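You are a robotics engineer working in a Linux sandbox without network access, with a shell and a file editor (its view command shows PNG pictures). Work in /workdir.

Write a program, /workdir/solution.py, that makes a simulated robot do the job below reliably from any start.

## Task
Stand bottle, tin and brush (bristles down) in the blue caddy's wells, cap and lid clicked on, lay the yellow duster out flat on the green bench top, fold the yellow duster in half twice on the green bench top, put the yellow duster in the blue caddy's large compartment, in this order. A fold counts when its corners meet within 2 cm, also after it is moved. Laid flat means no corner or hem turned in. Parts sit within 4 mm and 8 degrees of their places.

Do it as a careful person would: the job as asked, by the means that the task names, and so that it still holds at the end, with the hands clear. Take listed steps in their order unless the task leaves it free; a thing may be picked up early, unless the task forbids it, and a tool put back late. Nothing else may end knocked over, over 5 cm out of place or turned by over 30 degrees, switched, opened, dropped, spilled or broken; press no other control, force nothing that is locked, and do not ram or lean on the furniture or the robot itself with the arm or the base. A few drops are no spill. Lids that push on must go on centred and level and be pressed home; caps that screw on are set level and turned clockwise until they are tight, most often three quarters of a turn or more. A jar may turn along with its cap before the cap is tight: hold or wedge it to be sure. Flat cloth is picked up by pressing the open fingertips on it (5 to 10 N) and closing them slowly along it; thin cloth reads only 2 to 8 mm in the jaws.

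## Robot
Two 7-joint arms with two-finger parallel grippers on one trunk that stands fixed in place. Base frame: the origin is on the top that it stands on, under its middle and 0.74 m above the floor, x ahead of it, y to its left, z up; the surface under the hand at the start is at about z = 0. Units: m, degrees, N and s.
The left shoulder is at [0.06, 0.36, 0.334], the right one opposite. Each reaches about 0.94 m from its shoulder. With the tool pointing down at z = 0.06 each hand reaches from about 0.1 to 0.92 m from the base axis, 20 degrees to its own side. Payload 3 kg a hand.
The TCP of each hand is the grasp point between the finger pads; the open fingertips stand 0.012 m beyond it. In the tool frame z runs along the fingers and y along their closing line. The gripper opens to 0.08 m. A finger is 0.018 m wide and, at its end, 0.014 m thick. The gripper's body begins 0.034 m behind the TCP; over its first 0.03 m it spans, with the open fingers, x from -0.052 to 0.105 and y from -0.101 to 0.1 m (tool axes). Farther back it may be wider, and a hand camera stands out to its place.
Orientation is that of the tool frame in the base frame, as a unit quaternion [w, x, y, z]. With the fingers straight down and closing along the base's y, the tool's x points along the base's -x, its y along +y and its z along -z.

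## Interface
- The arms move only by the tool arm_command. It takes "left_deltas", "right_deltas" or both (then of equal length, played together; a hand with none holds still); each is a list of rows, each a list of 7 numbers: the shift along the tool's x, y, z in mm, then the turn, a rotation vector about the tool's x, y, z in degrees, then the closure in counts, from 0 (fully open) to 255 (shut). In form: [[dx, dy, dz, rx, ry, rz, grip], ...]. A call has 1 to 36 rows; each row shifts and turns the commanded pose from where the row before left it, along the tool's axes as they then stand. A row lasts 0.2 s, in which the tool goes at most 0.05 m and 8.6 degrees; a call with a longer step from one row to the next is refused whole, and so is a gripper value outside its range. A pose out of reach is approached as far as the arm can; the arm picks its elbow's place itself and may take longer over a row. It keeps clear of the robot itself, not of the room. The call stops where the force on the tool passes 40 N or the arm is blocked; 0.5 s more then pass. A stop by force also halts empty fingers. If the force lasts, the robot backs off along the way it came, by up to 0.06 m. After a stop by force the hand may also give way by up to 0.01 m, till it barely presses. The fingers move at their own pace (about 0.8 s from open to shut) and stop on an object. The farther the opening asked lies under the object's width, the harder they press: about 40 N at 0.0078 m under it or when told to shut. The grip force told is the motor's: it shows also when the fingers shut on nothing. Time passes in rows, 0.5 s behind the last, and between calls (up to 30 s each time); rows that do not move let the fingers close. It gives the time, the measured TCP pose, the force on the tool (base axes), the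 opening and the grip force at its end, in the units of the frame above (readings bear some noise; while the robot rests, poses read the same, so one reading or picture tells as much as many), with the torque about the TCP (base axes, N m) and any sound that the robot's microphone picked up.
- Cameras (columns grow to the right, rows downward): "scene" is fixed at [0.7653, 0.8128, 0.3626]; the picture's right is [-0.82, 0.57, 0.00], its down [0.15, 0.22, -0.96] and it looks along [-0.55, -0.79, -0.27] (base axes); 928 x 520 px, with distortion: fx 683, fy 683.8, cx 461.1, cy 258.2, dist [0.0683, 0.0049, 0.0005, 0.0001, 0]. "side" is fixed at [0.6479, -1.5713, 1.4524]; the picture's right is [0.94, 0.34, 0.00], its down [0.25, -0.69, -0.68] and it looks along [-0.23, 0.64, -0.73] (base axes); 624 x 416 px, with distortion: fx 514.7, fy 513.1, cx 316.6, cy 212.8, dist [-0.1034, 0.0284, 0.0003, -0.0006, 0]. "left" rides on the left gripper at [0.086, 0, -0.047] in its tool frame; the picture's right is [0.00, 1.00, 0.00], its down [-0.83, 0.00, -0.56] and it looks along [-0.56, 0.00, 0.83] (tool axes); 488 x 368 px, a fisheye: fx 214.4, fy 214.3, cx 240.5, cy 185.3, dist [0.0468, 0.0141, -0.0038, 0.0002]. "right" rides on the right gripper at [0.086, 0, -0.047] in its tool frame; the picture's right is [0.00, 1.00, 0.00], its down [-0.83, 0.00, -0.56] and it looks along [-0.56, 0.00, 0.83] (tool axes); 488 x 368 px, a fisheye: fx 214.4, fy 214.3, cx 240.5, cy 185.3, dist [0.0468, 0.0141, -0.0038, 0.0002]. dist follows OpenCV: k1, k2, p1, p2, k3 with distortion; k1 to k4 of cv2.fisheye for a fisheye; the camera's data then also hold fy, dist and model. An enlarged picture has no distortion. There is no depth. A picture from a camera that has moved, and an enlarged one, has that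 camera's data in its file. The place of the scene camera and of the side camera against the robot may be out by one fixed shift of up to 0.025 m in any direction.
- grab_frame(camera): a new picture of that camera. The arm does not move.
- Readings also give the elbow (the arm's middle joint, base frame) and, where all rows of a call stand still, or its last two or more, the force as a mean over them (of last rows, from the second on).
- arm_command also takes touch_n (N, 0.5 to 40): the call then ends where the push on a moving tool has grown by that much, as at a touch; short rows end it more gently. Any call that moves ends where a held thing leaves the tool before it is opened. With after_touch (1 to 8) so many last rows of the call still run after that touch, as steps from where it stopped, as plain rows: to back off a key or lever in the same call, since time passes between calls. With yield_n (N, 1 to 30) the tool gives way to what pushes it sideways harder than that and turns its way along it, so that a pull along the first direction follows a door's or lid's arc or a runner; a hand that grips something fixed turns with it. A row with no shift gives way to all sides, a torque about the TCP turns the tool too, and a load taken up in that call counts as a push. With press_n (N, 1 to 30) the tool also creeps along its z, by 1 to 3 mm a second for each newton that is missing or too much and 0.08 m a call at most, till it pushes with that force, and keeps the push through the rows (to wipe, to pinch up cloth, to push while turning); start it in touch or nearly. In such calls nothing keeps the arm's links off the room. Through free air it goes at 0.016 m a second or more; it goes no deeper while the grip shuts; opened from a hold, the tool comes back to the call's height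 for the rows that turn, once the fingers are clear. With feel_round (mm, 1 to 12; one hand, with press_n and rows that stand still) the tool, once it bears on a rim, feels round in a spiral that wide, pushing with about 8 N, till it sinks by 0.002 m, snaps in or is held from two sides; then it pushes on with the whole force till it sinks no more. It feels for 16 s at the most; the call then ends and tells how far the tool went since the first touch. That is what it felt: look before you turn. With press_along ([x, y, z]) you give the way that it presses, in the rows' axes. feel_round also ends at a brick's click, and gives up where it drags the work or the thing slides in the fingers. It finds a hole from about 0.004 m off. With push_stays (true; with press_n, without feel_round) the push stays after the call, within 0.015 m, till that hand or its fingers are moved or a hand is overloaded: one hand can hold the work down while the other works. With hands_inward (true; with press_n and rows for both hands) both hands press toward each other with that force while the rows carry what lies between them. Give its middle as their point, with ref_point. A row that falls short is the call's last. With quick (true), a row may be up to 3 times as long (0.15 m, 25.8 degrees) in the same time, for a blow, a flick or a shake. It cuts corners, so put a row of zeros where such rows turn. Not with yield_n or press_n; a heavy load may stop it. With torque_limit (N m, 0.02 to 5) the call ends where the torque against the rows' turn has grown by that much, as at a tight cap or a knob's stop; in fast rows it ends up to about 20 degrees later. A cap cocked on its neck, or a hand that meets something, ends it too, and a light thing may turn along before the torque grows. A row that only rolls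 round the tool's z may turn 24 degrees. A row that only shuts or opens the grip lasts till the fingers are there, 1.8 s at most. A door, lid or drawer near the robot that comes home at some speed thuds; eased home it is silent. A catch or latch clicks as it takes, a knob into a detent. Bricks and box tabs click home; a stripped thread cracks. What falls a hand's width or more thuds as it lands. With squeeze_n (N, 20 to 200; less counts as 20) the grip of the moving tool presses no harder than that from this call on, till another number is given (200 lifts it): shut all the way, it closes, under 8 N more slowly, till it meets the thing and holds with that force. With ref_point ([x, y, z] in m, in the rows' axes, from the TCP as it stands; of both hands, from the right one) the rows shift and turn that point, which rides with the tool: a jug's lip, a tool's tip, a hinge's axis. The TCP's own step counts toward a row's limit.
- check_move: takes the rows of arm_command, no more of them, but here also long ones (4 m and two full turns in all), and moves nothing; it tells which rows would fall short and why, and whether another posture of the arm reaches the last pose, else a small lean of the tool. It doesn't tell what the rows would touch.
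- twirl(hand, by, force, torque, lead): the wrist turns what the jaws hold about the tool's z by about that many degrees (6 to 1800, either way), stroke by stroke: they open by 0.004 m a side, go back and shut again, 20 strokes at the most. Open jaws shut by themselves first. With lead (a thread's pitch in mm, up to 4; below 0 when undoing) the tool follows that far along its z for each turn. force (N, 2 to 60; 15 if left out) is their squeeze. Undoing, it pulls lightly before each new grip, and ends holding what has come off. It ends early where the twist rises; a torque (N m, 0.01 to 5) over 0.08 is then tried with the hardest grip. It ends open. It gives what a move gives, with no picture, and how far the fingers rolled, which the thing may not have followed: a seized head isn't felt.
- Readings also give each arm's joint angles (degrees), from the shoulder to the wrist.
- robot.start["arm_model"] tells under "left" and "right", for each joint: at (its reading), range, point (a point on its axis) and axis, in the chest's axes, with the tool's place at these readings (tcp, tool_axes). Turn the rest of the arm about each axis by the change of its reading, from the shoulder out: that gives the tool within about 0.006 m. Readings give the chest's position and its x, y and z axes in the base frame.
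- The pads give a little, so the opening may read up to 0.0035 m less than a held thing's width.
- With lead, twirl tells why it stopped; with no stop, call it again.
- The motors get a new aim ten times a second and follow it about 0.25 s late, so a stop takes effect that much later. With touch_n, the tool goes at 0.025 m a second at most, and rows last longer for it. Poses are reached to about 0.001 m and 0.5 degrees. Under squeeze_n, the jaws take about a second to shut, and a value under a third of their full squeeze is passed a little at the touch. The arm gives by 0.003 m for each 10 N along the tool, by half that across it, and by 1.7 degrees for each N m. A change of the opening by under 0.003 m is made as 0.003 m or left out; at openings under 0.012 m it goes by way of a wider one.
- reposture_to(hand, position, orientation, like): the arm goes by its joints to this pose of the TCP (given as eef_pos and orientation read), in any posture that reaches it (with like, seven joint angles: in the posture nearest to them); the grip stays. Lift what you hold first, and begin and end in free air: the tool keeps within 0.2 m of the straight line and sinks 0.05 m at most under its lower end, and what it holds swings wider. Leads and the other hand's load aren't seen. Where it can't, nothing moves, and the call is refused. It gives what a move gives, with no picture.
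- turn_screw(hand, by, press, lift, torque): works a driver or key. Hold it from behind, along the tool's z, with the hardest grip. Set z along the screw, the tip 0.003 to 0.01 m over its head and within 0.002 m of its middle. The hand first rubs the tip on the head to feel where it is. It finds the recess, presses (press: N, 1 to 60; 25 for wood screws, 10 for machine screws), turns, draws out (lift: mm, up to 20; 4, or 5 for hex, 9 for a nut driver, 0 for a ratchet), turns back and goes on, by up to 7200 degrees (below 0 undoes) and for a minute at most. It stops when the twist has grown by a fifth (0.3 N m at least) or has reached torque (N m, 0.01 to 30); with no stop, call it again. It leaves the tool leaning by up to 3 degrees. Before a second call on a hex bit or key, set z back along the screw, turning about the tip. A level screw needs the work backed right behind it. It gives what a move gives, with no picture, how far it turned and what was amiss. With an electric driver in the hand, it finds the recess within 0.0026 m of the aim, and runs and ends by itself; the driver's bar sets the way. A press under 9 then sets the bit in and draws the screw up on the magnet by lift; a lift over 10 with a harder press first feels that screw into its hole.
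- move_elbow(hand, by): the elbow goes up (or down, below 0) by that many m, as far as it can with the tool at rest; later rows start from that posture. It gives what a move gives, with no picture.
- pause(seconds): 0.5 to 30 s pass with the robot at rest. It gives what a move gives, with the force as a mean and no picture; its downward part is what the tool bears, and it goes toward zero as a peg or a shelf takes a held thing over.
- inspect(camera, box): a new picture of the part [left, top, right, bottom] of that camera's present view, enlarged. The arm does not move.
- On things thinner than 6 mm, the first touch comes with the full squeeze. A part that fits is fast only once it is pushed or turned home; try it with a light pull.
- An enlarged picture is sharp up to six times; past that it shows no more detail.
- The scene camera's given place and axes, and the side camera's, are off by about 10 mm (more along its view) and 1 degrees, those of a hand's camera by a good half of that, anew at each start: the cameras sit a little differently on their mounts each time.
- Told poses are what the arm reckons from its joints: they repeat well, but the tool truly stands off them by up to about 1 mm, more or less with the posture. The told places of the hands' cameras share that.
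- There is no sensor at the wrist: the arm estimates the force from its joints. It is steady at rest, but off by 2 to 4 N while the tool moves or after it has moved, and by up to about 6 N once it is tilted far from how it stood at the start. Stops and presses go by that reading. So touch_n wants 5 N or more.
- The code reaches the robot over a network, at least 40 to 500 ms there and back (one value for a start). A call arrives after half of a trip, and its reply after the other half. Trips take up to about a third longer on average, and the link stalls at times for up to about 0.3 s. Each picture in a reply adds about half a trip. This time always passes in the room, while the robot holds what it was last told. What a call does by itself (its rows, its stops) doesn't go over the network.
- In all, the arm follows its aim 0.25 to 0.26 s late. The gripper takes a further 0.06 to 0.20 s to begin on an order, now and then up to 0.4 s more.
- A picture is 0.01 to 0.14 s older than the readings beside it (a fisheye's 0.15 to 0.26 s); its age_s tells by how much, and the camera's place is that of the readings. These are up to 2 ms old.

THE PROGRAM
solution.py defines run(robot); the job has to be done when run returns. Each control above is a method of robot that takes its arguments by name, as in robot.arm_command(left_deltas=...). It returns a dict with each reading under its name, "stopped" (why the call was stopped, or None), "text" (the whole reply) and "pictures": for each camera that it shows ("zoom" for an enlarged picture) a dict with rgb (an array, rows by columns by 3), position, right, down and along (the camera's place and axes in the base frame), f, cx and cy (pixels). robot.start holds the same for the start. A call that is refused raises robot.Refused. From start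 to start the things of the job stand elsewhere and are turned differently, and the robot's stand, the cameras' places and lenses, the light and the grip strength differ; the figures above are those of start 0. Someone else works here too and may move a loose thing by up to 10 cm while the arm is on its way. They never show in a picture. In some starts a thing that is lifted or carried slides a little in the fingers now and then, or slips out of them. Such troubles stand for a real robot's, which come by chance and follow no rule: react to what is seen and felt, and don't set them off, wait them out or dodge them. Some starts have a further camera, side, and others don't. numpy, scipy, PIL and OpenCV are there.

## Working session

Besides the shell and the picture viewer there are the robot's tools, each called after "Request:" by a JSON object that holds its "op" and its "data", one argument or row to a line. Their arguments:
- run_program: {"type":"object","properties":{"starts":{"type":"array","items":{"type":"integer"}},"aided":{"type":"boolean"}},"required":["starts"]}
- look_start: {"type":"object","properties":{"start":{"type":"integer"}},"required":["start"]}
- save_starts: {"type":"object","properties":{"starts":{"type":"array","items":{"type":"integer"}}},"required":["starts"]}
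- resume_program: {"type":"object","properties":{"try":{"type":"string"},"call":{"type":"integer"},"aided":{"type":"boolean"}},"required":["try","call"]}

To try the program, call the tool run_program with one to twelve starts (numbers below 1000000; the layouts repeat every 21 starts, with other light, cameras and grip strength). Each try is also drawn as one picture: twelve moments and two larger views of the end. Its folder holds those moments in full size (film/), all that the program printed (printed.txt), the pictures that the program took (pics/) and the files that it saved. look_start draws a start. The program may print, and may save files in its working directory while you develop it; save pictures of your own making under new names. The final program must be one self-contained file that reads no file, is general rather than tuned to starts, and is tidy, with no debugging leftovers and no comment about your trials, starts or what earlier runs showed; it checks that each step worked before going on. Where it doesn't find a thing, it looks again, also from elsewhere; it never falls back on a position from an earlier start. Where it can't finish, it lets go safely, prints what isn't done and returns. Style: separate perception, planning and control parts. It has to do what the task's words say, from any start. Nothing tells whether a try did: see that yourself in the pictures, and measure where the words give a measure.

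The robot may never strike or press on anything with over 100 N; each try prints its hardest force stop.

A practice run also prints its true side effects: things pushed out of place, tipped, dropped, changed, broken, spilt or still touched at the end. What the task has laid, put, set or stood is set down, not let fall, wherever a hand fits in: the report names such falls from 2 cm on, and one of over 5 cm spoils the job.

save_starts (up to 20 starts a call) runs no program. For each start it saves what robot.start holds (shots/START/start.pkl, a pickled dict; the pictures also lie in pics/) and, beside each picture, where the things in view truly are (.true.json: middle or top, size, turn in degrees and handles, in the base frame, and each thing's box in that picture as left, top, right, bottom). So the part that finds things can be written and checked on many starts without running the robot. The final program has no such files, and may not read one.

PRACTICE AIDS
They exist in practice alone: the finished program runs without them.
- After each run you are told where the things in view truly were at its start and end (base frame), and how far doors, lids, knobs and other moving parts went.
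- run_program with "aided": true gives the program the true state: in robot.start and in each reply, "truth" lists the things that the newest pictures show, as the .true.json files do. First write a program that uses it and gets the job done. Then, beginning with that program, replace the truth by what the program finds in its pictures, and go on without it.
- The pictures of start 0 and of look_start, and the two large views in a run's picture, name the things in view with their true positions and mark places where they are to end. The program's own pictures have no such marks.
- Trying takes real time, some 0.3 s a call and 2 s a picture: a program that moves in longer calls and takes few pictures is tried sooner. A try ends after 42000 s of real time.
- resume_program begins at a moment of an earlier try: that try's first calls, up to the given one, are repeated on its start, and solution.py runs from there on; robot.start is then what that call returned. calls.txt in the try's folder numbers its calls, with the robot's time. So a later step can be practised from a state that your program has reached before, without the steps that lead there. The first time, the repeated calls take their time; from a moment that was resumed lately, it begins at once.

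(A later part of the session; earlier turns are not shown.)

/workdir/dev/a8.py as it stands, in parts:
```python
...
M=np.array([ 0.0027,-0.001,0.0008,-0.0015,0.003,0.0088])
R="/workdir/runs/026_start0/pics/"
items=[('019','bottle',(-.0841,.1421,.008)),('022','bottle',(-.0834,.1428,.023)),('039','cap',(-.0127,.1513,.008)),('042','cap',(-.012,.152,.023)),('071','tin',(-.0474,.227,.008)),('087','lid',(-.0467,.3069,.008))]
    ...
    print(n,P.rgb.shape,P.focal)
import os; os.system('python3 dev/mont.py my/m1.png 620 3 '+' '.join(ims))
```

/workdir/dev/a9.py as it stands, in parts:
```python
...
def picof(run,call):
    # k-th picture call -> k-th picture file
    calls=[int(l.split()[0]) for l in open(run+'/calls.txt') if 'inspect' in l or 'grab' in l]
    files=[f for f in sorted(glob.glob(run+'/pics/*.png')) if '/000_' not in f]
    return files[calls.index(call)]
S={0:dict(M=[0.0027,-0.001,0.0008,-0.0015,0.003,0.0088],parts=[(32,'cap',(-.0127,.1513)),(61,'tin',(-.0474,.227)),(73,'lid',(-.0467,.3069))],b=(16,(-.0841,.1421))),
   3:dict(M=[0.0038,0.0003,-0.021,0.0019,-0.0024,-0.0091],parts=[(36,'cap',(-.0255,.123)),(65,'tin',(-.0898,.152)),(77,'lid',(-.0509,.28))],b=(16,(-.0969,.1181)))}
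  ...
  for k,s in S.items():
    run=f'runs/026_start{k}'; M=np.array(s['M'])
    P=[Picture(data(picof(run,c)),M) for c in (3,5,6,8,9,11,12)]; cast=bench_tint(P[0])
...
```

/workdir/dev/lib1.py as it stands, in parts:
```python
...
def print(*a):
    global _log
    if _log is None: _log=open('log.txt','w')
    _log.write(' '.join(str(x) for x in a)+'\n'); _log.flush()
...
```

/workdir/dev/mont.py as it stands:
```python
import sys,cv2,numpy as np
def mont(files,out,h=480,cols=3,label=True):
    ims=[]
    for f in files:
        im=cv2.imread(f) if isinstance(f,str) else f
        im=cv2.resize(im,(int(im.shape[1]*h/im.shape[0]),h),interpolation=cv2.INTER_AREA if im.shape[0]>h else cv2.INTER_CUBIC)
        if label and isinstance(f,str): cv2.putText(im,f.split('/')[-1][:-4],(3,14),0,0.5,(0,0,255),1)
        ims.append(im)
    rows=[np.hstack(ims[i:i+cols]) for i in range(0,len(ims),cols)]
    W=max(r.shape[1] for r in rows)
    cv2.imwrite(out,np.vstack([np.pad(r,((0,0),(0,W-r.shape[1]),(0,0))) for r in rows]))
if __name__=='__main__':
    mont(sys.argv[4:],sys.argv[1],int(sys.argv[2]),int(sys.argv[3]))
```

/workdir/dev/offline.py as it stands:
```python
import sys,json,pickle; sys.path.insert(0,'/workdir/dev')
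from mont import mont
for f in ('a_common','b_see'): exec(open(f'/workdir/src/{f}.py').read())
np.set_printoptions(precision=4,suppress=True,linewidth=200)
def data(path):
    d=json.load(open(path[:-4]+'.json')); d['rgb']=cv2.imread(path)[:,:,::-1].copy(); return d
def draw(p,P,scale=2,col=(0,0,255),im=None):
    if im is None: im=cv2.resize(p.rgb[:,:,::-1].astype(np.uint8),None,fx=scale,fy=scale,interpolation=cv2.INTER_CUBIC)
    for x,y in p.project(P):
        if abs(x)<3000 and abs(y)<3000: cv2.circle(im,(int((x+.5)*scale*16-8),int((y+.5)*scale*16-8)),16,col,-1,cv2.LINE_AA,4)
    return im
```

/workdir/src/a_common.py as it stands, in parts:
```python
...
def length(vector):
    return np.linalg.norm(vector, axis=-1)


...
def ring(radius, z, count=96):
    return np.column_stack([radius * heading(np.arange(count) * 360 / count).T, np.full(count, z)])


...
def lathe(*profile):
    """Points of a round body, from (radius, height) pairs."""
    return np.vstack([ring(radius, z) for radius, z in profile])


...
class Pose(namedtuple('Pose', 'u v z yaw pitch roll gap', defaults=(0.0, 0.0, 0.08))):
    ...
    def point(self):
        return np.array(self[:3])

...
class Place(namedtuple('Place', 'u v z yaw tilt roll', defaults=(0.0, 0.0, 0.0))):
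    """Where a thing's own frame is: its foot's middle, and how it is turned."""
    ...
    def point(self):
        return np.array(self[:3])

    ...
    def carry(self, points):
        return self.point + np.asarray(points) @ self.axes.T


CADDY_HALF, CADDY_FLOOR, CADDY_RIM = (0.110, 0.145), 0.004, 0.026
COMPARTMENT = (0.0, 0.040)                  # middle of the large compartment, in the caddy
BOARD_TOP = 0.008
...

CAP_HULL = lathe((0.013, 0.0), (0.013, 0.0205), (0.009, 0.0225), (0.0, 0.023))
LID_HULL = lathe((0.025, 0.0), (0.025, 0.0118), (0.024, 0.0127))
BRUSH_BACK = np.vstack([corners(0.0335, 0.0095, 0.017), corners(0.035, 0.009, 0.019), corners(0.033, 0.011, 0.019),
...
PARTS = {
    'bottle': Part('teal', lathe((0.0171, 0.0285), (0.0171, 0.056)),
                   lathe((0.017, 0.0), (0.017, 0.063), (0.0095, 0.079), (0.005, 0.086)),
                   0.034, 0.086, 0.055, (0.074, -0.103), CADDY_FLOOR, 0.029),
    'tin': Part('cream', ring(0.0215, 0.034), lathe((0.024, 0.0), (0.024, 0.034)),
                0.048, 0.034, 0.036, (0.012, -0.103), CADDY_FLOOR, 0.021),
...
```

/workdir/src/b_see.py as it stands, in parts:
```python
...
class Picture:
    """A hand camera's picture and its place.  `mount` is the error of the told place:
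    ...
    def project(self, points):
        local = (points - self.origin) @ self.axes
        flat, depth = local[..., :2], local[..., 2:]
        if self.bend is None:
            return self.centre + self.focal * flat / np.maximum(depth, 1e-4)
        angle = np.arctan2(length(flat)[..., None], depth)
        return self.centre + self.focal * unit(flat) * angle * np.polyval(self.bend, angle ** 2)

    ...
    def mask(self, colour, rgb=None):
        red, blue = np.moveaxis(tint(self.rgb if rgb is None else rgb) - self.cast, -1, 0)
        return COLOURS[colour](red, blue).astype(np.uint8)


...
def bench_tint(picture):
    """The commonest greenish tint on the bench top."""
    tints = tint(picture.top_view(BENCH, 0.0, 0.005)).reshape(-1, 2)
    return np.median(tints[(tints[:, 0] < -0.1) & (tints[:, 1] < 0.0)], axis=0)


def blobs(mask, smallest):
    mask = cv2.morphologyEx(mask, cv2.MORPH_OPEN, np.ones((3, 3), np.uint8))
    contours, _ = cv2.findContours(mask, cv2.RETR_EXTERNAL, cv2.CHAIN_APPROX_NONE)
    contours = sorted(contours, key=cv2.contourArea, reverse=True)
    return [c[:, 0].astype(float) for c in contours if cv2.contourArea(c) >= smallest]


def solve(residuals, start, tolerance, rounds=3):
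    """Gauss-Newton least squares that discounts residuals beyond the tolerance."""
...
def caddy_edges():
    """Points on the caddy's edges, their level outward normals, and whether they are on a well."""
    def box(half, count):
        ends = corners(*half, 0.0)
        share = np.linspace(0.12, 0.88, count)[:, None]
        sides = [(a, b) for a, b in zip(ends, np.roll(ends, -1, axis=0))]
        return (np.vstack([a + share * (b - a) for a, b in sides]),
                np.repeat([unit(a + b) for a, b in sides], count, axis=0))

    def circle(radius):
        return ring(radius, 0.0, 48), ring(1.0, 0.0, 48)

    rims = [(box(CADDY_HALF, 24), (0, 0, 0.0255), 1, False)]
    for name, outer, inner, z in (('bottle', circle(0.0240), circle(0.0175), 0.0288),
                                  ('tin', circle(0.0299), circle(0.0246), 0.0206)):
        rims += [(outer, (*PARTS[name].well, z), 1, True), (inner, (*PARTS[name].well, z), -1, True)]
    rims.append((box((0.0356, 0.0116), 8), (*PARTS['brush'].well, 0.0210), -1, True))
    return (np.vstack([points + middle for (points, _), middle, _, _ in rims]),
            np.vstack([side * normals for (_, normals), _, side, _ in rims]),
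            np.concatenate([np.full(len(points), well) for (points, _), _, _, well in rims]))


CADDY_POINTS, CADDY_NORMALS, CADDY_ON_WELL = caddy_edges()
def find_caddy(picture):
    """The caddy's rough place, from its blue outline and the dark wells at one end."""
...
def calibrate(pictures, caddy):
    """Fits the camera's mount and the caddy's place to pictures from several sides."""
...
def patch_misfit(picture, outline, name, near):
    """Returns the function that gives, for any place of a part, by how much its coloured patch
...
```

```bash
cd /workdir; grep -B3 "#58 \|#70 \|#83 \|#65 \|#77 " runs/026_start0/log.txt | cut -c1-140; cat > dev/a12.py <<'EOF'
from a9 import *
PARTS['cap']=PARTS['cap']._replace(patch=lathe((.013,0),(.013,.0228)))
run='runs/026_start0'; M=np.array(S[0]['M']); cast=bench_tint(Picture(data(picof(run,3)),M))
ims=[]
for c,name,p in ((34,'cap',(-.012,.152,.0235)),(36,'cap',(.6923,.1365,.1135)),(58,'cap',(.6951,.1379,.0735)),(70,'tin',(.6343,.1365,.004)),(83,'lid',(.635,.1372,.0305)),(77,'lid',(.6357,.1393,.0645))):
    q=Picture(data(picof(run,c)),M,cast); pl=Place(*p)
    im=draw(q,pl.carry(PARTS[name].patch)[::2]); im=draw(q,Place(.6215,.2397,0,0).carry(CADDY_POINTS),col=(0,255,255),im=im); cv2.imwrite(f'my/o{c}.png',im); ims.append(f'my/o{c}.png')
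    o=min(blobs(q.mask(PARTS[name].colour),300),key=lambda o:length(o.mean(0)-q.project(pl.point+[0,0,.015])))
    m=patch_misfit(q,o,name,pl); v=solve(lambda f:m(Place(*f)),pl[:3],.001,5); w=solve(lambda f:m(Place(*f,pl.z)),pl[:2],.001,5)
    print(c,name,'free z',np.round((v-pl.point)*1000,2),round(np.abs(m(Place(*v))).mean()*1000,2),'fixed',np.round((w-pl.point[:2])*1000,2),round(np.abs(m(Place(*w,pl.z))).mean()*1000,2))
import os; os.system('python3 dev/mont.py my/m1.png 620 3 '+' '.join(ims))
EOF
python3 dev/a12.py
```

```text
      T cap [0.6937 0.1379 0.099 ] yaw 135.0 tilt 1
  #57 t79.2 w423 r [0.6957 0.1375 0.1598] [175.  -15.5   0.3] F [-2. -2.  1.] gap 0.0384 gf 0 q [ -63   30   58  122  -18   54 -124]
      T cap [0.6958 0.1372 0.085 ] yaw 138.0 tilt 0
  #58 inspect
--
in hand tin [ -2.9698   0.4243 -18.6   ]
  #64 t95.0 w485 r [0.6314 0.1363 0.0839] [ -0.3 -15.3  -0.3] F [-3. -1. -2.] gap 0.0466 gf 40 q [ 37  20 -33 146  -9   7  61]
      T tin [0.635  0.1358 0.066 ] yaw -41.0 tilt 0
  #65 inspect
--
offset 0.003 foot 0.0037
  #68 inspect
  #69 t100.8 w510 r [0.6309 0.1368 0.1597] [  0.1 -15.    0.1] F [-1.  1. -1.] gap 0.0595 gf 0 q [ 47   5 -45 147 -21  21  67]
  #70 inspect
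--
in hand lid [-2.8991  0.495  -9.    ]
  #76 t117.5 w572 r [0.6323 0.1396 0.0801] [  0.5 -15.2   0.4] F [-2. -1. -0.] gap 0.049 gf 40 q [ 37  20 -32 146  -9   8  60]
      T lid [0.6357 0.1393 0.071 ] yaw -40.0 tilt 0
  #77 inspect
--
  #81 inspect
  #82 t124.3 w613 r [0.6331 0.1371 0.1545] [ -0.3 -14.9  -0.2] F [-3. -0. -1.] gap 0.0619 gf 0 q [ 46   6 -44 146 -19  20  66]
      T lid [0.635  0.1372 0.037 ] yaw -40.0 tilt 0
  #83 inspect
34 cap free z [-4.21  1.01  0.41] 0.44 fixed [-5.12  1.09] 0.46
36 cap free z [-3.35  1.16  0.47] 0.33 fixed [-4.37  1.31] 0.37
58 cap free z [-0.06  0.02  1.49] 0.19 fixed [-1.48  0.24] 0.3
70 tin free z [ 6.19  0.94 -6.26] 0.04 fixed [2.28 0.87] 0.78
83 lid free z [-2.11  1.05  5.65] 0.19 fixed [0.78 0.81] 0.95
77 lid free z [-4.81 -0.05  4.72] 1.21 fixed [3.71 1.03] 2.56
```

View /workdir/my/m1.png

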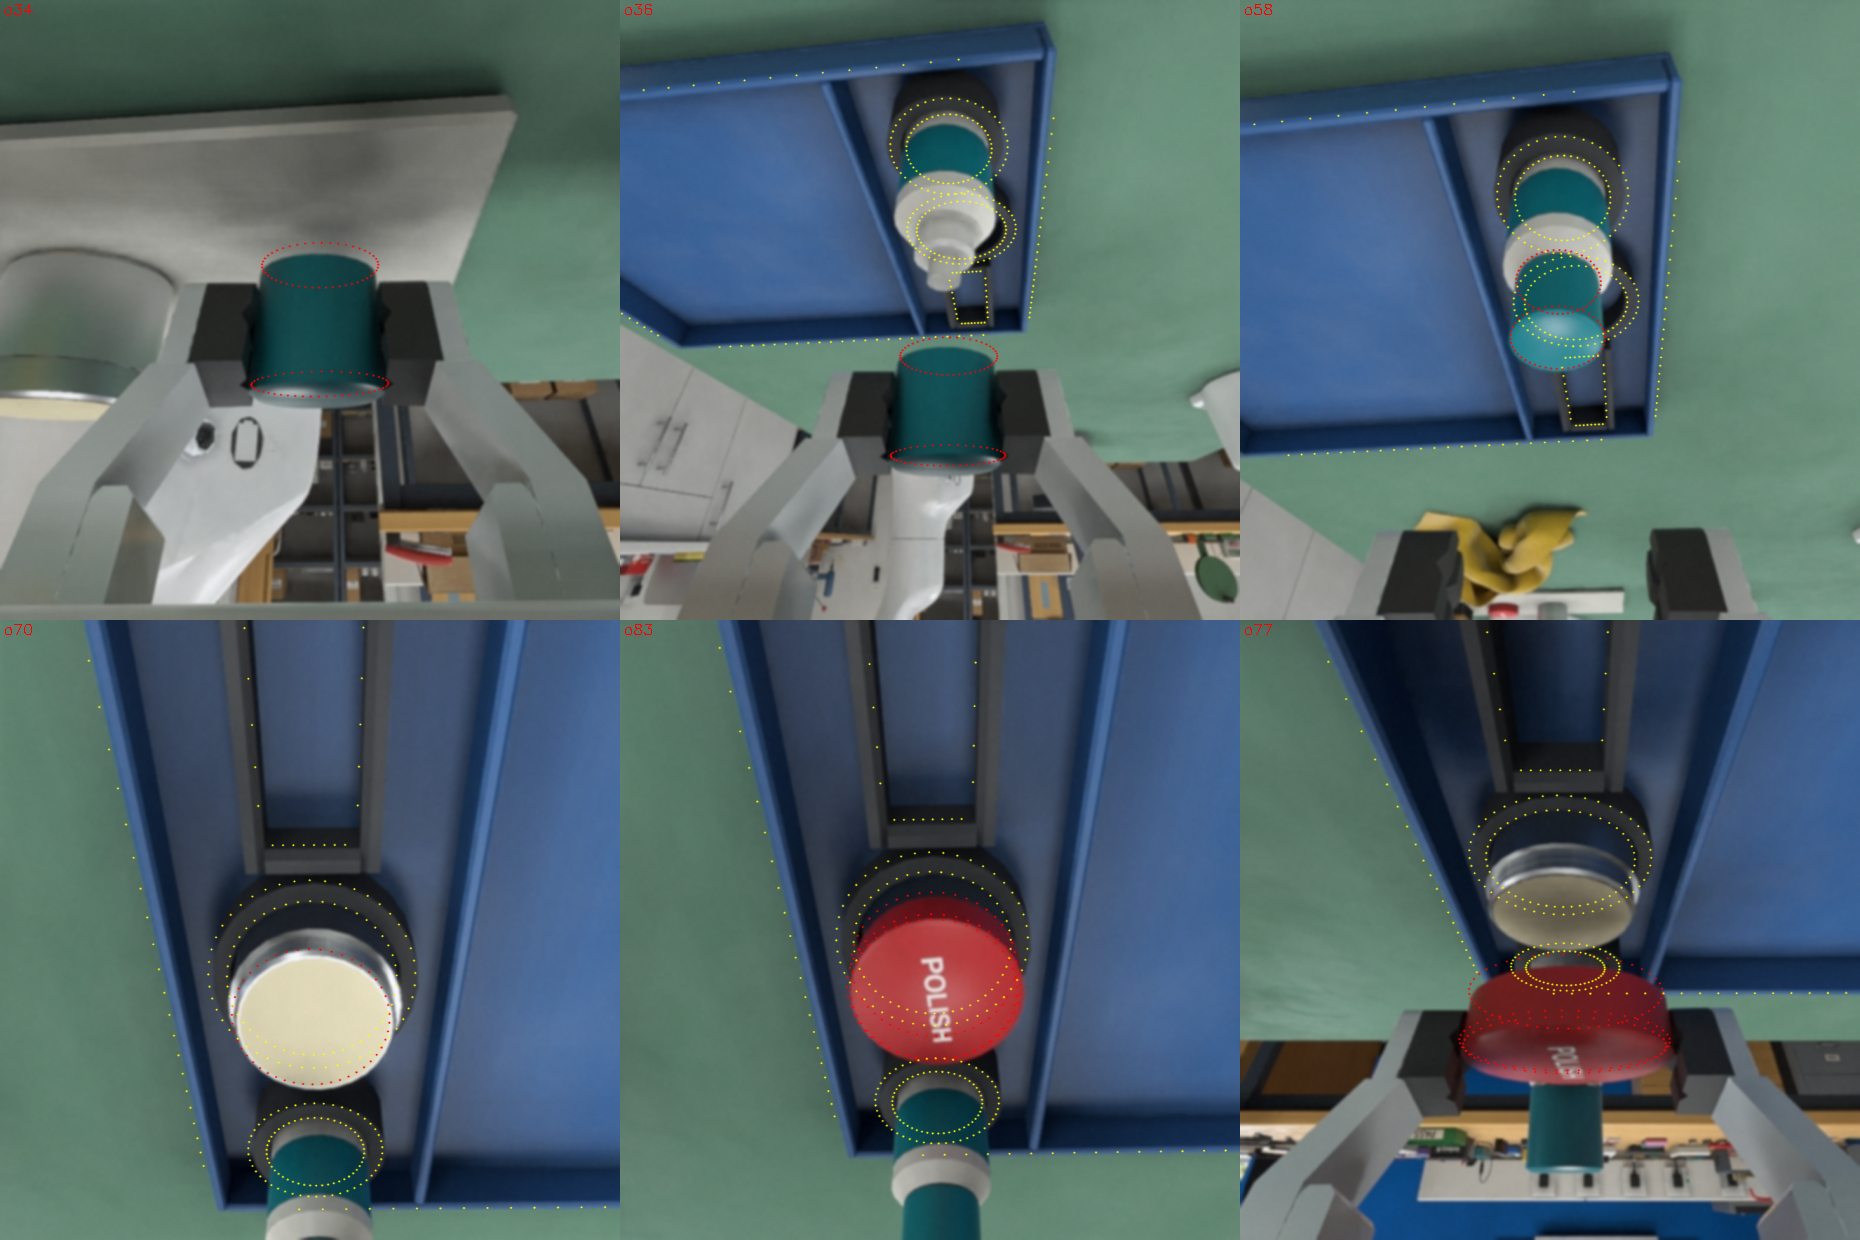

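```bash
cd /workdir; cat > dev/a13.py <<'EOF'
from a9 import *
import a9, offline
PARTS['cap']=PARTS['cap']._replace(patch=lathe((.013,0),(.013,.0228)))
base=CADDY_POINTS.copy()
T={0:[(32,'cap',(-.0127,.1513,.008)),(61,'tin',(-.0474,.227,.008)),(73,'lid',(-.0467,.3069,.008)),(34,'cap',(-.012,.152,.0235)),(36,'cap',(.6923,.1365,.1135)),(58,'cap',(.6958,.1372,.0735)),(70,'tin',(.6343,.1365,.004)),(83,'lid',(.635,.1372,.0305)),(77,'lid',(.6357,.1393,.0645))],
   3:[(36,'cap',(-.0255,.123,.008)),(77,'lid',(-.0509,.28,.008)),(74,'tin',(.6364,.1372,.004)),(87,'lid',(.6357,.1379,.0305)),(81,'lid',(.6357,.1393,.0555))]}
for dz in (-.002,-.003):
  CADDY_POINTS[:]=base+[0,0,dz]
  for k,s in S.items():
    run=f'runs/026_start{k}'
    P=[Picture(data(picof(run,c)),np.zeros(6)) for c in (3,5,6,8,9,11,12)]; cast=P[0].cast=bench_tint(P[0])
    M,c,e=calibrate(P,find_caddy(P[0])); print(dz,k,np.round(M*1000,1),np.round(c,4),round(e*1000,3))
    for cc,name,p in T[k]:
        q=Picture(data(picof(run,cc)),M,cast); pl=Place(*p)
        o=min(blobs(q.mask(PARTS[name].colour),300),key=lambda o:length(o.mean(0)-q.project(pl.point+[0,0,.015])))
        m=patch_misfit(q,o,name,pl); v=solve(lambda f:m(Place(*f)),pl[:3],.001,5); w=solve(lambda f:m(Place(*f,pl.z)),pl[:2],.001,5)
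        print('  ',cc,name,'free z',np.round((v-pl.point)*1000,2),round(np.abs(m(Place(*v))).mean()*1000,2),'fixed',np.round((w-pl.point[:2])*1000,2),round(np.abs(m(Place(*w,pl.z))).mean()*1000,2),round(m(Place(*w,pl.z)).mean()*1000,2))
EOF
python3 dev/a13.py
```

```text
-0.002 0 [ 2.3 -2.3  2.3 -1.6  5.6  5.5] [ 0.62    0.2407  0.     -0.0081  0.      0.    ] 0.195
   32 cap free z [-3.5   0.96 -2.6 ] 0.13 fixed [-0.65  0.64] 0.53 0.53
   61 tin free z [-4.81  0.61 -2.06] 0.07 fixed [-2.4   0.36] 0.44 0.43
   73 lid free z [-0.93  0.45  0.75] 0.08 fixed [-1.67  0.52] 0.22 -0.2
   34 cap free z [-4.45  1.   -1.52] 0.44 fixed [-1.41  0.72] 0.68 0.46
   36 cap free z [-3.61  1.17 -1.47] 0.33 fixed [-0.78  0.86] 0.57 0.46
   58 cap free z [-1.03  0.81 -0.45] 0.18 fixed [-0.6   0.74] 0.19 0.08
   70 tin free z [ 6.45  0.88 -8.2 ] 0.04 fixed [1.34 0.4 ] 1.02 1.02
   83 lid free z [-1.86  0.97  3.71] 0.19 fixed [0.19 0.89] 0.64 -0.64
   77 lid free z [-4.3  -0.01  2.65] 1.21 fixed [0.71 1.06] 1.85 -1.69
-0.002 3 [  3.4  -1.1 -19.6   1.8   0.3 -12.7] [0.6194 0.2398 0.     0.0996 0.     0.    ] 0.2
   36 cap free z [-4.26  0.76 -3.14] 0.12 fixed [-0.8   0.36] 0.56 0.56
   77 lid free z [-0.4   0.28  0.4 ] 0.08 fixed [-0.81  0.33] 0.13 -0.1
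   74 tin free z [ 6.81  0.12 -9.57] 0.04 fixed [ 0.82 -0.03] 1.07 1.07
   87 lid free z [-2.66 -0.96  3.77] 0.2 fixed [-0.33 -1.08] 0.61 -0.61
   81 lid free z [-6.42 -0.41  5.19] 0.84 fixed [ 0.58 -0.31] 1.81 -1.75
-0.003 0 [ 2.1 -3.   3.  -1.7  7.1  3.7] [0.6198 0.2407 0.     0.1279 0.     0.    ] 0.199
   32 cap free z [-3.62  0.97 -3.6 ] 0.13 fixed [0.16 0.52] 0.71 0.71
   61 tin free z [-4.91  0.61 -3.05] 0.07 fixed [-1.41  0.25] 0.65 0.64
   73 lid free z [-1.04  0.45 -0.24] 0.08 fixed [-0.8   0.43] 0.09 0.07
   34 cap free z [-4.55  0.98 -2.51] 0.44 fixed [0.39 0.54] 0.98 0.79
   36 cap free z [-3.72  1.16 -2.46] 0.33 fixed [0.98 0.67] 0.9 0.79
   58 cap free z [-1.15  0.84 -1.45] 0.18 fixed [0.22 0.63] 0.29 0.25
   70 tin free z [ 6.56  0.86 -9.19] 0.04 fixed [0.92 0.22] 1.14 1.14
   83 lid free z [-1.74  0.95  2.72] 0.19 fixed [-0.18  0.9 ] 0.48 -0.48
   77 lid free z [-4.05  0.04  1.59] 1.22 fixed [-0.92  0.8 ] 1.52 -1.27
-0.003 3 [  3.2  -1.7 -18.8   1.7   1.8 -14.4] [0.6191 0.2398 0.     0.2251 0.     0.    ] 0.207
   36 cap free z [-4.39  0.78 -4.13] 0.11 fixed [0.01 0.25] 0.72 0.72
   77 lid free z [-0.53  0.29 -0.59] 0.08 fixed [0.06 0.22] 0.16 0.15
   74 tin free z [  6.93   0.12 -10.57] 0.04 fixed [0.49 0.05] 1.17 1.17
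   87 lid free z [-2.53 -0.98  2.77] 0.2 fixed [-0.77 -1.06] 0.46 -0.46
   81 lid free z [-6.3  -0.41  4.19] 0.84 fixed [-0.64 -0.28] 1.49 -1.46
```

```bash
cd /workdir; python3 - <<'EOF'
import re
s=open('src/b_see.py').read()
s=s.replace("(0, 0, 0.0255)","(0, 0, 0.0228)").replace("circle(0.0175), 0.0288)","circle(0.0175), 0.0261)").replace("circle(0.0246), 0.0206)","circle(0.0246), 0.0179)").replace("well, 0.0210)","well, 0.0183)")
open('src/b_see.py','w').write(s)
EOF
grep -n "T brush\|inspect\|grab\|T bottle" runs/025_start0/log.txt | cut -c1-90 | head -70; cat runs/025_start4/printed.txt | head; ls runs/025_start4; sed -n 1,60p runs/025_start4/log.txt | cut -c1-170 | grep -v check
```

```text
calls.txt
film
film.png
log.txt
pics
printed.txt
solution.py
spray bottle t 13.9 w59 r [-0.1095  0.1444  0.1328] [175.1 -14.8  -0.1] F [0.5, -0.7, -1.1] gap 0.0629 gf 0.0 q [ 34  27  54 136 -32  20 -18]
     spray bottle (array([-0.1096,  0.145 ,  0.051 ]), 133.0, 0, [0.008, 0.094])
down t 15.7 w66 r [-0.1094  0.1452  0.065 ] [175.  -14.9  -0.4] F [-0.8, -2.1, 0.6] gap 0.0629 gf 0.1 q [ 46  35  39 132 -44  13 -10]
shut t 16.9 w73 r [-0.1095  0.1451  0.0653] [175.  -14.9  -0.4] F [-0.7, -2.7, 1.2] gap 0.0328 gf 19.9 q [ 46  35  39 132 -44  13 -10]
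up t 18.2 w80 r [-0.1091  0.1452  0.0955] [175.1 -14.9  -0.2] F [0.4, -1.7, -1.7] gap 0.0328 gf 19.8 q [ 41  32  46 134 -40  16 -13]
     spray bottle (array([-0.1096,  0.145 ,  0.081 ]), 133.0, 1, [0.038, 0.125])
STOP stopped in row 4 (right hand): the held thing left the tool; the commanded pose is now the
over t 27.4 w117 r [0.6943 0.1377 0.0971] [175.1 -15.   -0.2] F [-0.5, 0.5, 0.1] gap 0.0 gf 15.7 q [ -68   49   63  120  -42   55 -109]
     spray bottle (array([-0.111 ,  0.1902,  0.025 ]), -161.0, 90, [0.001, 0.049])
in -0.0024 t 30.2 w129 r [0.694  0.138  0.0546] [175.1 -15.   -0.2] F [1.4, -1.3, 1.1] gap 0.0 gf 15.8 q [ -64   52   58  119  -45   52 -108]
     spray bottle (array([-0.111 ,  0.1902,  0.025 ]), -161.0, 90, [0.001, 0.049])
    left spray bottle (array([-0.111 ,  0.1902,  0.025 ]), -161.0, 90, [0.001, 0.049])
polish tin t 38.2 w164 r [-0.0714  0.2292  0.0818] [175.3 -15.    0. ] F [0.4, -1.1, -1.9] gap 0.0777 gf 0.1 q [ 37  37  42 127 -35  19 -27]
     polish tin (array([-0.0714,  0.2284,  0.025 ]), 133.0, 0, [0.008, 0.042])
STOP stopped in row 2 (right hand): the force on the tool passed its limit at 40 N (the reading
down t 39.7 w174 r [-0.0717  0.228   0.0544] [175.3 -15.   -0.4] F [1.0, -1.4, -0.3] gap 0.0777 gf 0.0 q [ 40  40  38 125 -37  17 -26]
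shut t 41.6 w188 r [-0.0711  0.2287  0.0564] [175.4 -15.   -0.1] F [0.5, 2.0, 2.4] gap 0.0 gf 15.8 q [ 40  40  38 125 -37  17 -26]
up t 42.9 w196 r [-0.0719  0.228   0.0845] [175.4 -15.   -0.2] F [0.1, -0.2, -1.7] gap 0.0 gf 15.9 q [ 36  36  43 127 -34  20 -27]
     polish tin (array([-0.0735,  0.2206,  0.025 ]), 134.0, 0, [0.008, 0.042])
over t 51.4 w239 r [0.6319 0.1364 0.0693] [  0.  -15.1  -0.2] F [-0.5, -1.1, 0.5] gap 0.0 gf 16.8 q [-142  -23  147  146    0    5   54]
     polish tin (array([-0.0735,  0.2206,  0.025 ]), 134.0, 0, [0.008, 0.042])
in -0.0022 t 54.0 w250 r [0.632  0.1368 0.0338] [  0.  -15.1  -0.2] F [0.7, -1.4, 1.6] gap 0.0 gf 16.1 q [-147  -29  154  144    3    1   53]
     polish tin (array([-0.0735,  0.2206,  0.025 ]), 134.0, 0, [0.008, 0.042])
    left polish tin (array([-0.0735,  0.2206,  0.025 ]), 134.0, 0, [0.008, 0.042])
grille brush t 66.6 w314 r [-0.0526  0.3838  0.0842] [178.7 -14.1   2.1] F [25.1, -3.3, -0.2] gap 0.0464 gf 0.1 q [-74 -49 142  97  58  46 -95]
     grille brush (array([-0.0651,  0.3748,  0.025 ]), 133.0, 0, [0.008, 0.042])
STOP stopped in row 3 (right hand): the force on the tool passed its limit at 41 N (the reading
down t 68.2 w327 r [-0.0606  0.3839  0.0783] [179.1 -14.8   3.2] F [2.7, -0.6, 0.2] gap 0.0482 gf 0.0 q [-74 -49 144  96  58  43 -96]
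shut t 69.5 w337 r [-0.0605  0.3825  0.0787] [178.5 -14.7   2.8] F [2.5, -1.4, 3.0] gap 0.0 gf 14.2 q [-74 -49 144  97  58  44 -95]
up t 70.8 w345 r [-0.0603  0.3828  0.1074] [178.6 -14.8   2.7] F [1.0, 0.0, -2.2] gap 0.0 gf 14.1 q [-72 -46 142  98  56  46 -94]
     grille brush (array([-0.0672,  0.3755,  0.025 ]), 132.0, 1, [0.008, 0.043])
over t 77.0 w372 r [0.5581 0.1372 0.0695] [179.8 -14.9   2.5] F [-0.8, -1.0, -1.2] gap 0.0 gf 14.0 q [-117  -28  126  140   56   46 -171]
     grille brush (array([-0.0672,  0.3755,  0.025 ]), 132.0, 1, [0.008, 0.043])
in -0.0017 t 79.6 w381 r [0.5581 0.1375 0.0333] [179.8 -14.9   2.5] F [-0.3, -0.5, 0.7] gap 0.0 gf 13.8 q [-122  -34  132  137   63   45 -176]
     grille brush (array([-0.0672,  0.3755,  0.025 ]), 132.0, 1, [0.008, 0.043])
    left grille brush (array([-0.0672,  0.3755,  0.025 ]), 132.0, 1, [0.008, 0.043])
teal cap t 88.5 w415 r [-0.0385  0.1525  0.0714] [175.1 -15.4   2.8] F [1.2, -0.7, 0.1] gap 0.0561 gf 0.1 q [ -55  -24  149  138   72   19 -101]
     teal cap (array([-0.0382,  0.1527,  0.02  ]), 133.0, 0, [0.008, 0.031])
STOP stopped in row 3 (right hand): the force on the tool passed its limit at 58 N (the reading
down t 90.3 w428 r [-0.0389  0.1533  0.0517] [175.  -15.4   4.9] F [0.5, -3.0, 5.3] gap 0.0554 gf 0.0 q [ -62  -27  158  136   78   14 -107]
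shut t 91.9 w448 r [-0.0385  0.1529  0.0497] [174.7 -15.4   3.6] F [0.3, -2.5, 0.4] gap 0.0048 gf 20.3 q [ -63  -27  157  136   77   15 -106]
up t 93.3 w461 r [-0.039   0.152   0.0801] [174.9 -15.9   4. ] F [-1.4, -1.8, -5.4] gap 0.0062 gf 19.8 q [ -57  -22  151  139   72   16 -100]
     teal cap (array([-0.0382,  0.1527,  0.02  ]), 133.0, 0, [0.008, 0.031])
STOP stopped in row 4 (right hand): the held thing left the tool; the commanded pose is now the
over t 102.3 w511 r [0.6937 0.1357 0.1199] [175.4 -15.6   4.4] F [-1.6, 2.2, -0.7] gap 0.0 gf 15.9 q [ -56   30   49  126  -12   44 -130]
     teal cap (array([-0.0382,  0.1527,  0.02  ]), 133.0, 0, [0.008, 0.031])
in 0.0637 t 104.9 w526 r [0.6937 0.1372 0.0817] [175.4 -15.6   4.4] F [-0.5, -1.8, 1.4] gap 0.0 gf 16.0 q [ -52   34   44  125  -16   40 -128]
     teal cap (array([-0.0382,  0.1527,  0.02  ]), 133.0, 0, [0.008, 0.031])
pressed 0.0182 t 107.4 w538 r [0.694  0.137  0.0362] [175.5 -15.5   4.5] F [0.8, -0.5, 1.5] gap 0.0 gf 15.8 q [ -48   40   39  123  -20   36 -126]
    left teal cap (array([-0.0382,  0.1527,  0.02  ]), 133.0, 0, [0.008, 0.031])
red lid t 115.3 w573 r [-0.067   0.3093  0.0621] [175.1 -15.2   4.5] F [0.7, -0.9, -1.4] gap 0.0801 gf 0.1 q [ 49  40  28 116 -24  17 -38]
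     red lid (array([-0.0686,  0.309 ,  0.014 ]), 133.0, 0, [0.008, 0.021])
   * right hand out of reach, approached as far as the arm can : row 2 (row 2: the arm would meet the robot's body; short by 0.019 m and 0.0 degrees)
down t 116.7 w580 r [-0.0678  0.3085  0.042 ] [175.1 -15.2   4.5] F [0.6, -1.8, -0.2] gap 0.0801 gf 0.0 q [ 51  43  26 114 -25  16 -37]
shut t 118.2 w586 r [-0.0677  0.3085  0.042 ] [175.1 -15.2   4.5] F [-0.3, -2.0, 0.6] gap 0.0 gf 15.1 q [ 51  43  26 114 -25  16 -37]
up t 119.5 w593 r [-0.0673  0.3089  0.072 ] [175.1 -15.2   4.5] F [0.2, -1.0, -2.1] gap 0.0 gf 14.2 q [ 48  39  29 116 -24  18 -38]
     red lid (array([-0.0686,  0.309 ,  0.014 ]), 133.0, 0, [0.008, 0.021])
over t 128.0 w625 r [0.6321 0.1374 0.0656] [ -0.2 -15.1   4.3] F [1.5, -1.5, 0.8] gap 0.0 gf 14.6 q [  8  20  -8 141 -43  16  87]
     red lid (array([-0.0686,  0.309 ,  0.014 ]), 133.0, 0, [0.008, 0.021])
in 0.0209 t 130.2 w634 r [0.6325 0.1377 0.0364] [ -0.2 -15.1   4.3] F [0.6, -2.1, 0.1] gap 0.0 gf 14.3 q [ 10  25 -11 139 -46  13  91]
```

```bash
cd /workdir; python3 - <<'EOF'
s=open('src/a_common.py').read()
s=s.replace("CAP_HULL = lathe((0.013, 0.0), (0.013, 0.0205), (0.009, 0.0225), (0.0, 0.023))","CAP_HULL = lathe((0.0125, 0.0), (0.0125, 0.0225))")
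s=s.replace("LID_HULL = lathe((0.025, 0.0), (0.025, 0.0118), (0.024, 0.0127))","LID_HULL = lathe((0.025, 0.0), (0.025, 0.0125))")
s=s.replace("ring(0.0215, 0.034)","ring(0.0205, 0.0338)").replace("0.004, 0.026\nCOMP","0.004, 0.023\nCOMP")
open('src/a_common.py','w').write(s)
EOF
grep -n "brush\|^down\|^over" runs/025_start0/log.txt | cut -c1-120 | head -30; grep -n "inspect\|grab" runs/025_start0/calls.txt | tr '\n' ' '; ls runs/025_start0/pics/*zoom.png | xargs -n1 basename | tr '\n' ' '
cat > dev/a14.py <<'EOF'
from a9 import *
MM={}
for k,s in S.items():
    run=f'runs/026_start{k}'
    P=[Picture(data(picof(run,c)),np.zeros(6)) for c in (3,5,6,8,9,11,12)]; cast=P[0].cast=bench_tint(P[0])
    M,c,e=calibrate(P,find_caddy(P[0])); MM[k]=(M,cast)
    for cc,pl in ((16,Place(*s['b'][1],.008)),(29,Place(.6965,.1365,.004)) if k==0 else (33,Place(.6951,.1379,.004))):
        q=Picture(data(picof(run,cc)),M,cast)
        o=min(blobs(q.mask('teal'),300),key=lambda o:length(o.mean(0)-q.project(pl.point+[0,0,.04])))
        def res(f):
            PARTS['bottle']=PARTS['bottle']._replace(patch=lathe((f[0],f[1]),(f[0],f[2])))
            return patch_misfit(q,o,'bottle',pl)(pl)
        v=solve(res,[.017,.026,.055],.001,6); print(k,cc,v,abs(res(v)).mean(),np.round(res(v)*1000,1))
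pickle.dump(MM,open('my/cal2.pkl','wb'))
EOF
python3 dev/a14.py
```

```text
5:down t 15.9 w64 r [-0.0742  0.1465  0.0995] [174.7 -14.8  -0.2] F [0.2, 3.6, 0.4] gap 0.063 gf 0.2 q [-70 -18 164 138 
11:over t 25.0 w111 r [0.6958 0.14   0.1161] [ 90.2 -15.5   0.2] F [-1.4, 2.6, 1.3] gap 0.0085 gf 39.5 q [-128  -30  125
23:down t 54.8 w297 r [-0.0472  0.2266  0.0438] [175.  -14.9   0.2] F [-1.7, 2.8, -0.4] gap 0.0775 gf 0.0 q [ -59  -37  
27:over t 66.8 w364 r [0.6314 0.1371 0.069 ] [  0.2 -15.1   0.1] F [-2.5, 2.0, -2.2] gap 0.0466 gf 40.1 q [-104  -46  12
33:grille brush t 79.3 w418 r [-0.0474  0.3719  0.0823] [178.6 -15.2  -0.1] F [-2.6, 2.0, -2.8] gap 0.0536 gf 0.0 q [-74
34:     grille brush (array([-0.046 ,  0.3726,  0.025 ]), 134.0, 0, [0.008, 0.042])
35:down t 81.0 w427 r [-0.045   0.3731  0.0423] [178.6 -15.2  -0.1] F [-3.1, 1.5, -0.8] gap 0.0536 gf 0.1 q [ -73  -53  
38:     grille brush (array([-0.0467,  0.3734,  0.055 ]), 134.0, 1, [0.038, 0.073])
39:over t 91.5 w499 r [0.5583 0.1366 0.0697] [180.2 -15.    0. ] F [-2.5, 1.3, -0.1] gap 0.0211 gf 40.1 q [ -48   26   4
40:     grille brush (array([0.5579, 0.1365, 0.052 ]), 136.0, 1, [0.035, 0.069])
43:     grille brush (array([0.5579, 0.1365, 0.021 ]), 136.0, 1, [0.004, 0.038])
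44:    left grille brush (array([0.5579, 0.1365, 0.021 ]), 136.0, 0, [0.004, 0.038])
48:down t 105.0 w566 r [0.0132 0.1309 0.0508] [175.  -14.9  -0.1] F [-2.3, 2.0, -1.6] gap 0.0563 gf 0.0 q [ -44  -28  13
52:over t 114.7 w603 r [0.6947 0.1372 0.1221] [ 89.9 -15.2  -0.1] F [-1.7, 2.0, 6.2] gap 0.0 gf 29.0 q [-55  23  47 138 
65:down t 149.8 w813 r [-0.0471  0.3072  0.0238] [175.1 -14.8  -0.4] F [-2.6, 2.2, -0.4] gap 0.08 gf 0.1 q [ 40  49  35 
69:over t 161.8 w893 r [0.6312 0.1376 0.0652] [  0.5 -14.7  -0.3] F [-1.8, 3.6, -1.3] gap 0.0488 gf 38.7 q [-26  22  22 
3:3 5.2 s grab_frame 5:5 7.9 s grab_frame 8:8 13.9 s inspect 12:12 18.7 s inspect 15:15 25.2 s inspect 17:17 26.8 s inspect 22:22 48.4 s inspect 25:25 53.6 s inspect 29:29 58.3 s inspect 32:32 67.1 s inspect 34:34 69.7 s inspect 37:37 73.0 s inspect 40:40 79.6 s inspect 44:44 84.0 s inspect 47:47 91.8 s inspect 49:49 94.7 s inspect 52:52 98.3 s inspect 55:55 103.5 s inspect 59:59 108.1 s inspect 62:62 115.0 s inspect 64:64 116.6 s inspect 70:70 142.1 s inspect 73:73 148.4 s inspect 77:77 153.2 s inspect 80:80 162.0 s inspect 82:82 164.1 s inspect 88:88 182.1 s inspect 010_zoom.png 015_zoom.png 019_zoom.png 021_zoom.png 027_zoom.png 031_zoom.png 036_zoom.png 040_zoom.png 042_zoom.png 046_zoom.png 050_zoom.png 055_zoom.png 059_zoom.png 062_zoom.png 065_zoom.png 069_zoom.png 074_zoom.png 078_zoom.png 080_zoom.png 088_zoom.png 091_zoom.png 096_zoom.png 100_zoom.png 102_zoom.png 109_zoom.png 0 16 [0.0164 0.0286 0.0505] 0.0005446630481156377 [-0.5  2.1  2.1  2.   1.8  1.6  1.3  1.   0.7  0.3 -0.1 -0.2 -0.3 -0.4 -0.3 -0.3 -0.1  0.   0.2  0.1  0.1  0.2  0.1  0.1  0.1 -0.  -0.1 -0.2 -0.3 -0.3 -0.4 -0.4 -0.4 -0.5 -0.5 -0.5]
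0 29 [0.0165 0.0288 0.0497] 0.0007840469090249191 [-0.8  2.3  2.3  2.2  2.   1.8  1.5  1.2  0.8 -0.3 -2.  -1.8 -1.3 -0.9 -0.7 -0.5 -0.3 -0.1  0.1  0.2  0.3  0.4  0.4  0.5  0.3 -0.  -0.1  0.1  0.  -0.1 -0.2 -0.3 -0.4 -0.5 -0.6 -0.7]
3 16 [0.0165 0.0296 0.0507] 0.0004941956572730962 [-0.5  1.6  1.6  1.6  1.5  1.4  1.3  1.1  0.9  0.6  0.1  0.  -0.1 -0.1 -0.1 -0.1 -0.   0.   0.1  0.1  0.1  0.1 -0.  -0.  -0.1 -0.1 -0.2 -0.3 -0.4 -0.5 -0.5 -0.5 -0.6 -0.6 -0.6 -0.5]
3 33 [0.0178 0.0314 0.0498] 0.001431796232597485 [-0.2  3.2  3.8  4.3  4.6  4.8  4.9  4.8  4.5  3.4  1.3  1.1  1.1  1.   0.7  0.5  0.3  0.1  0.1 -0.2 -0.4 -0.4 -0.4 -0.4 -0.7 -1.  -1.  -0.5 -0.2 -0.2 -0.2 -0.2 -0.2 -0.2 -0.2 -0.2]
```

```bash
cd /workdir; cat > dev/a15.py <<'EOF'
from a9 import *
import os
MM=pickle.load(open('my/cal2.pkl','rb')); ims=[]
PARTS['bottle']=PARTS['bottle']._replace(patch=lathe((.0171,.029),(.0171,.055)))
for run,k,cc,name,pl in (('026',0,16,'bottle',Place(-.0841,.1421,.008)),('026',3,16,'bottle',Place(-.0969,.1181,.008)),('026',3,33,'bottle',Place(.6951,.1379,.004)),('025',0,40,'brush',Place(-.046,.3726,.008,-1)),('025',0,52,'brush',Place(.5579,.1365,.004,1)),('025',4,22,'bottle',None)):
    M,cast=MM[k if k in MM else 0]
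    f=picof(f'runs/{run}_start{k}',cc) if pl else 'runs/025_start4/pics/028_zoom.png'
    q=Picture(data(f),M,cast)
    im=cv2.resize(q.rgb[:,:,::-1].astype(np.uint8),None,fx=2,fy=2)
    for o in blobs(q.mask(PARTS[name].colour),100): cv2.polylines(im,[(o*2+.5).astype(np.int32)],True,(255,0,255),1)
    if pl: im=draw(q,pl.carry(PARTS[name].patch)[::1 if name=='brush' else 2],im=im); c=(q.project(pl.point+[0,0,.03])*2).astype(int); im=im[max(c[1]-300,0):c[1]+300,max(c[0]-300,0):c[0]+300]
    cv2.imwrite(f'my/o{len(ims)}.png',im); ims.append(f'my/o{len(ims)}.png')
os.system('python3 dev/mont.py my/m1.png 560 3 '+' '.join(ims))
EOF
python3 dev/a15.py
```

```text
(no output)
```

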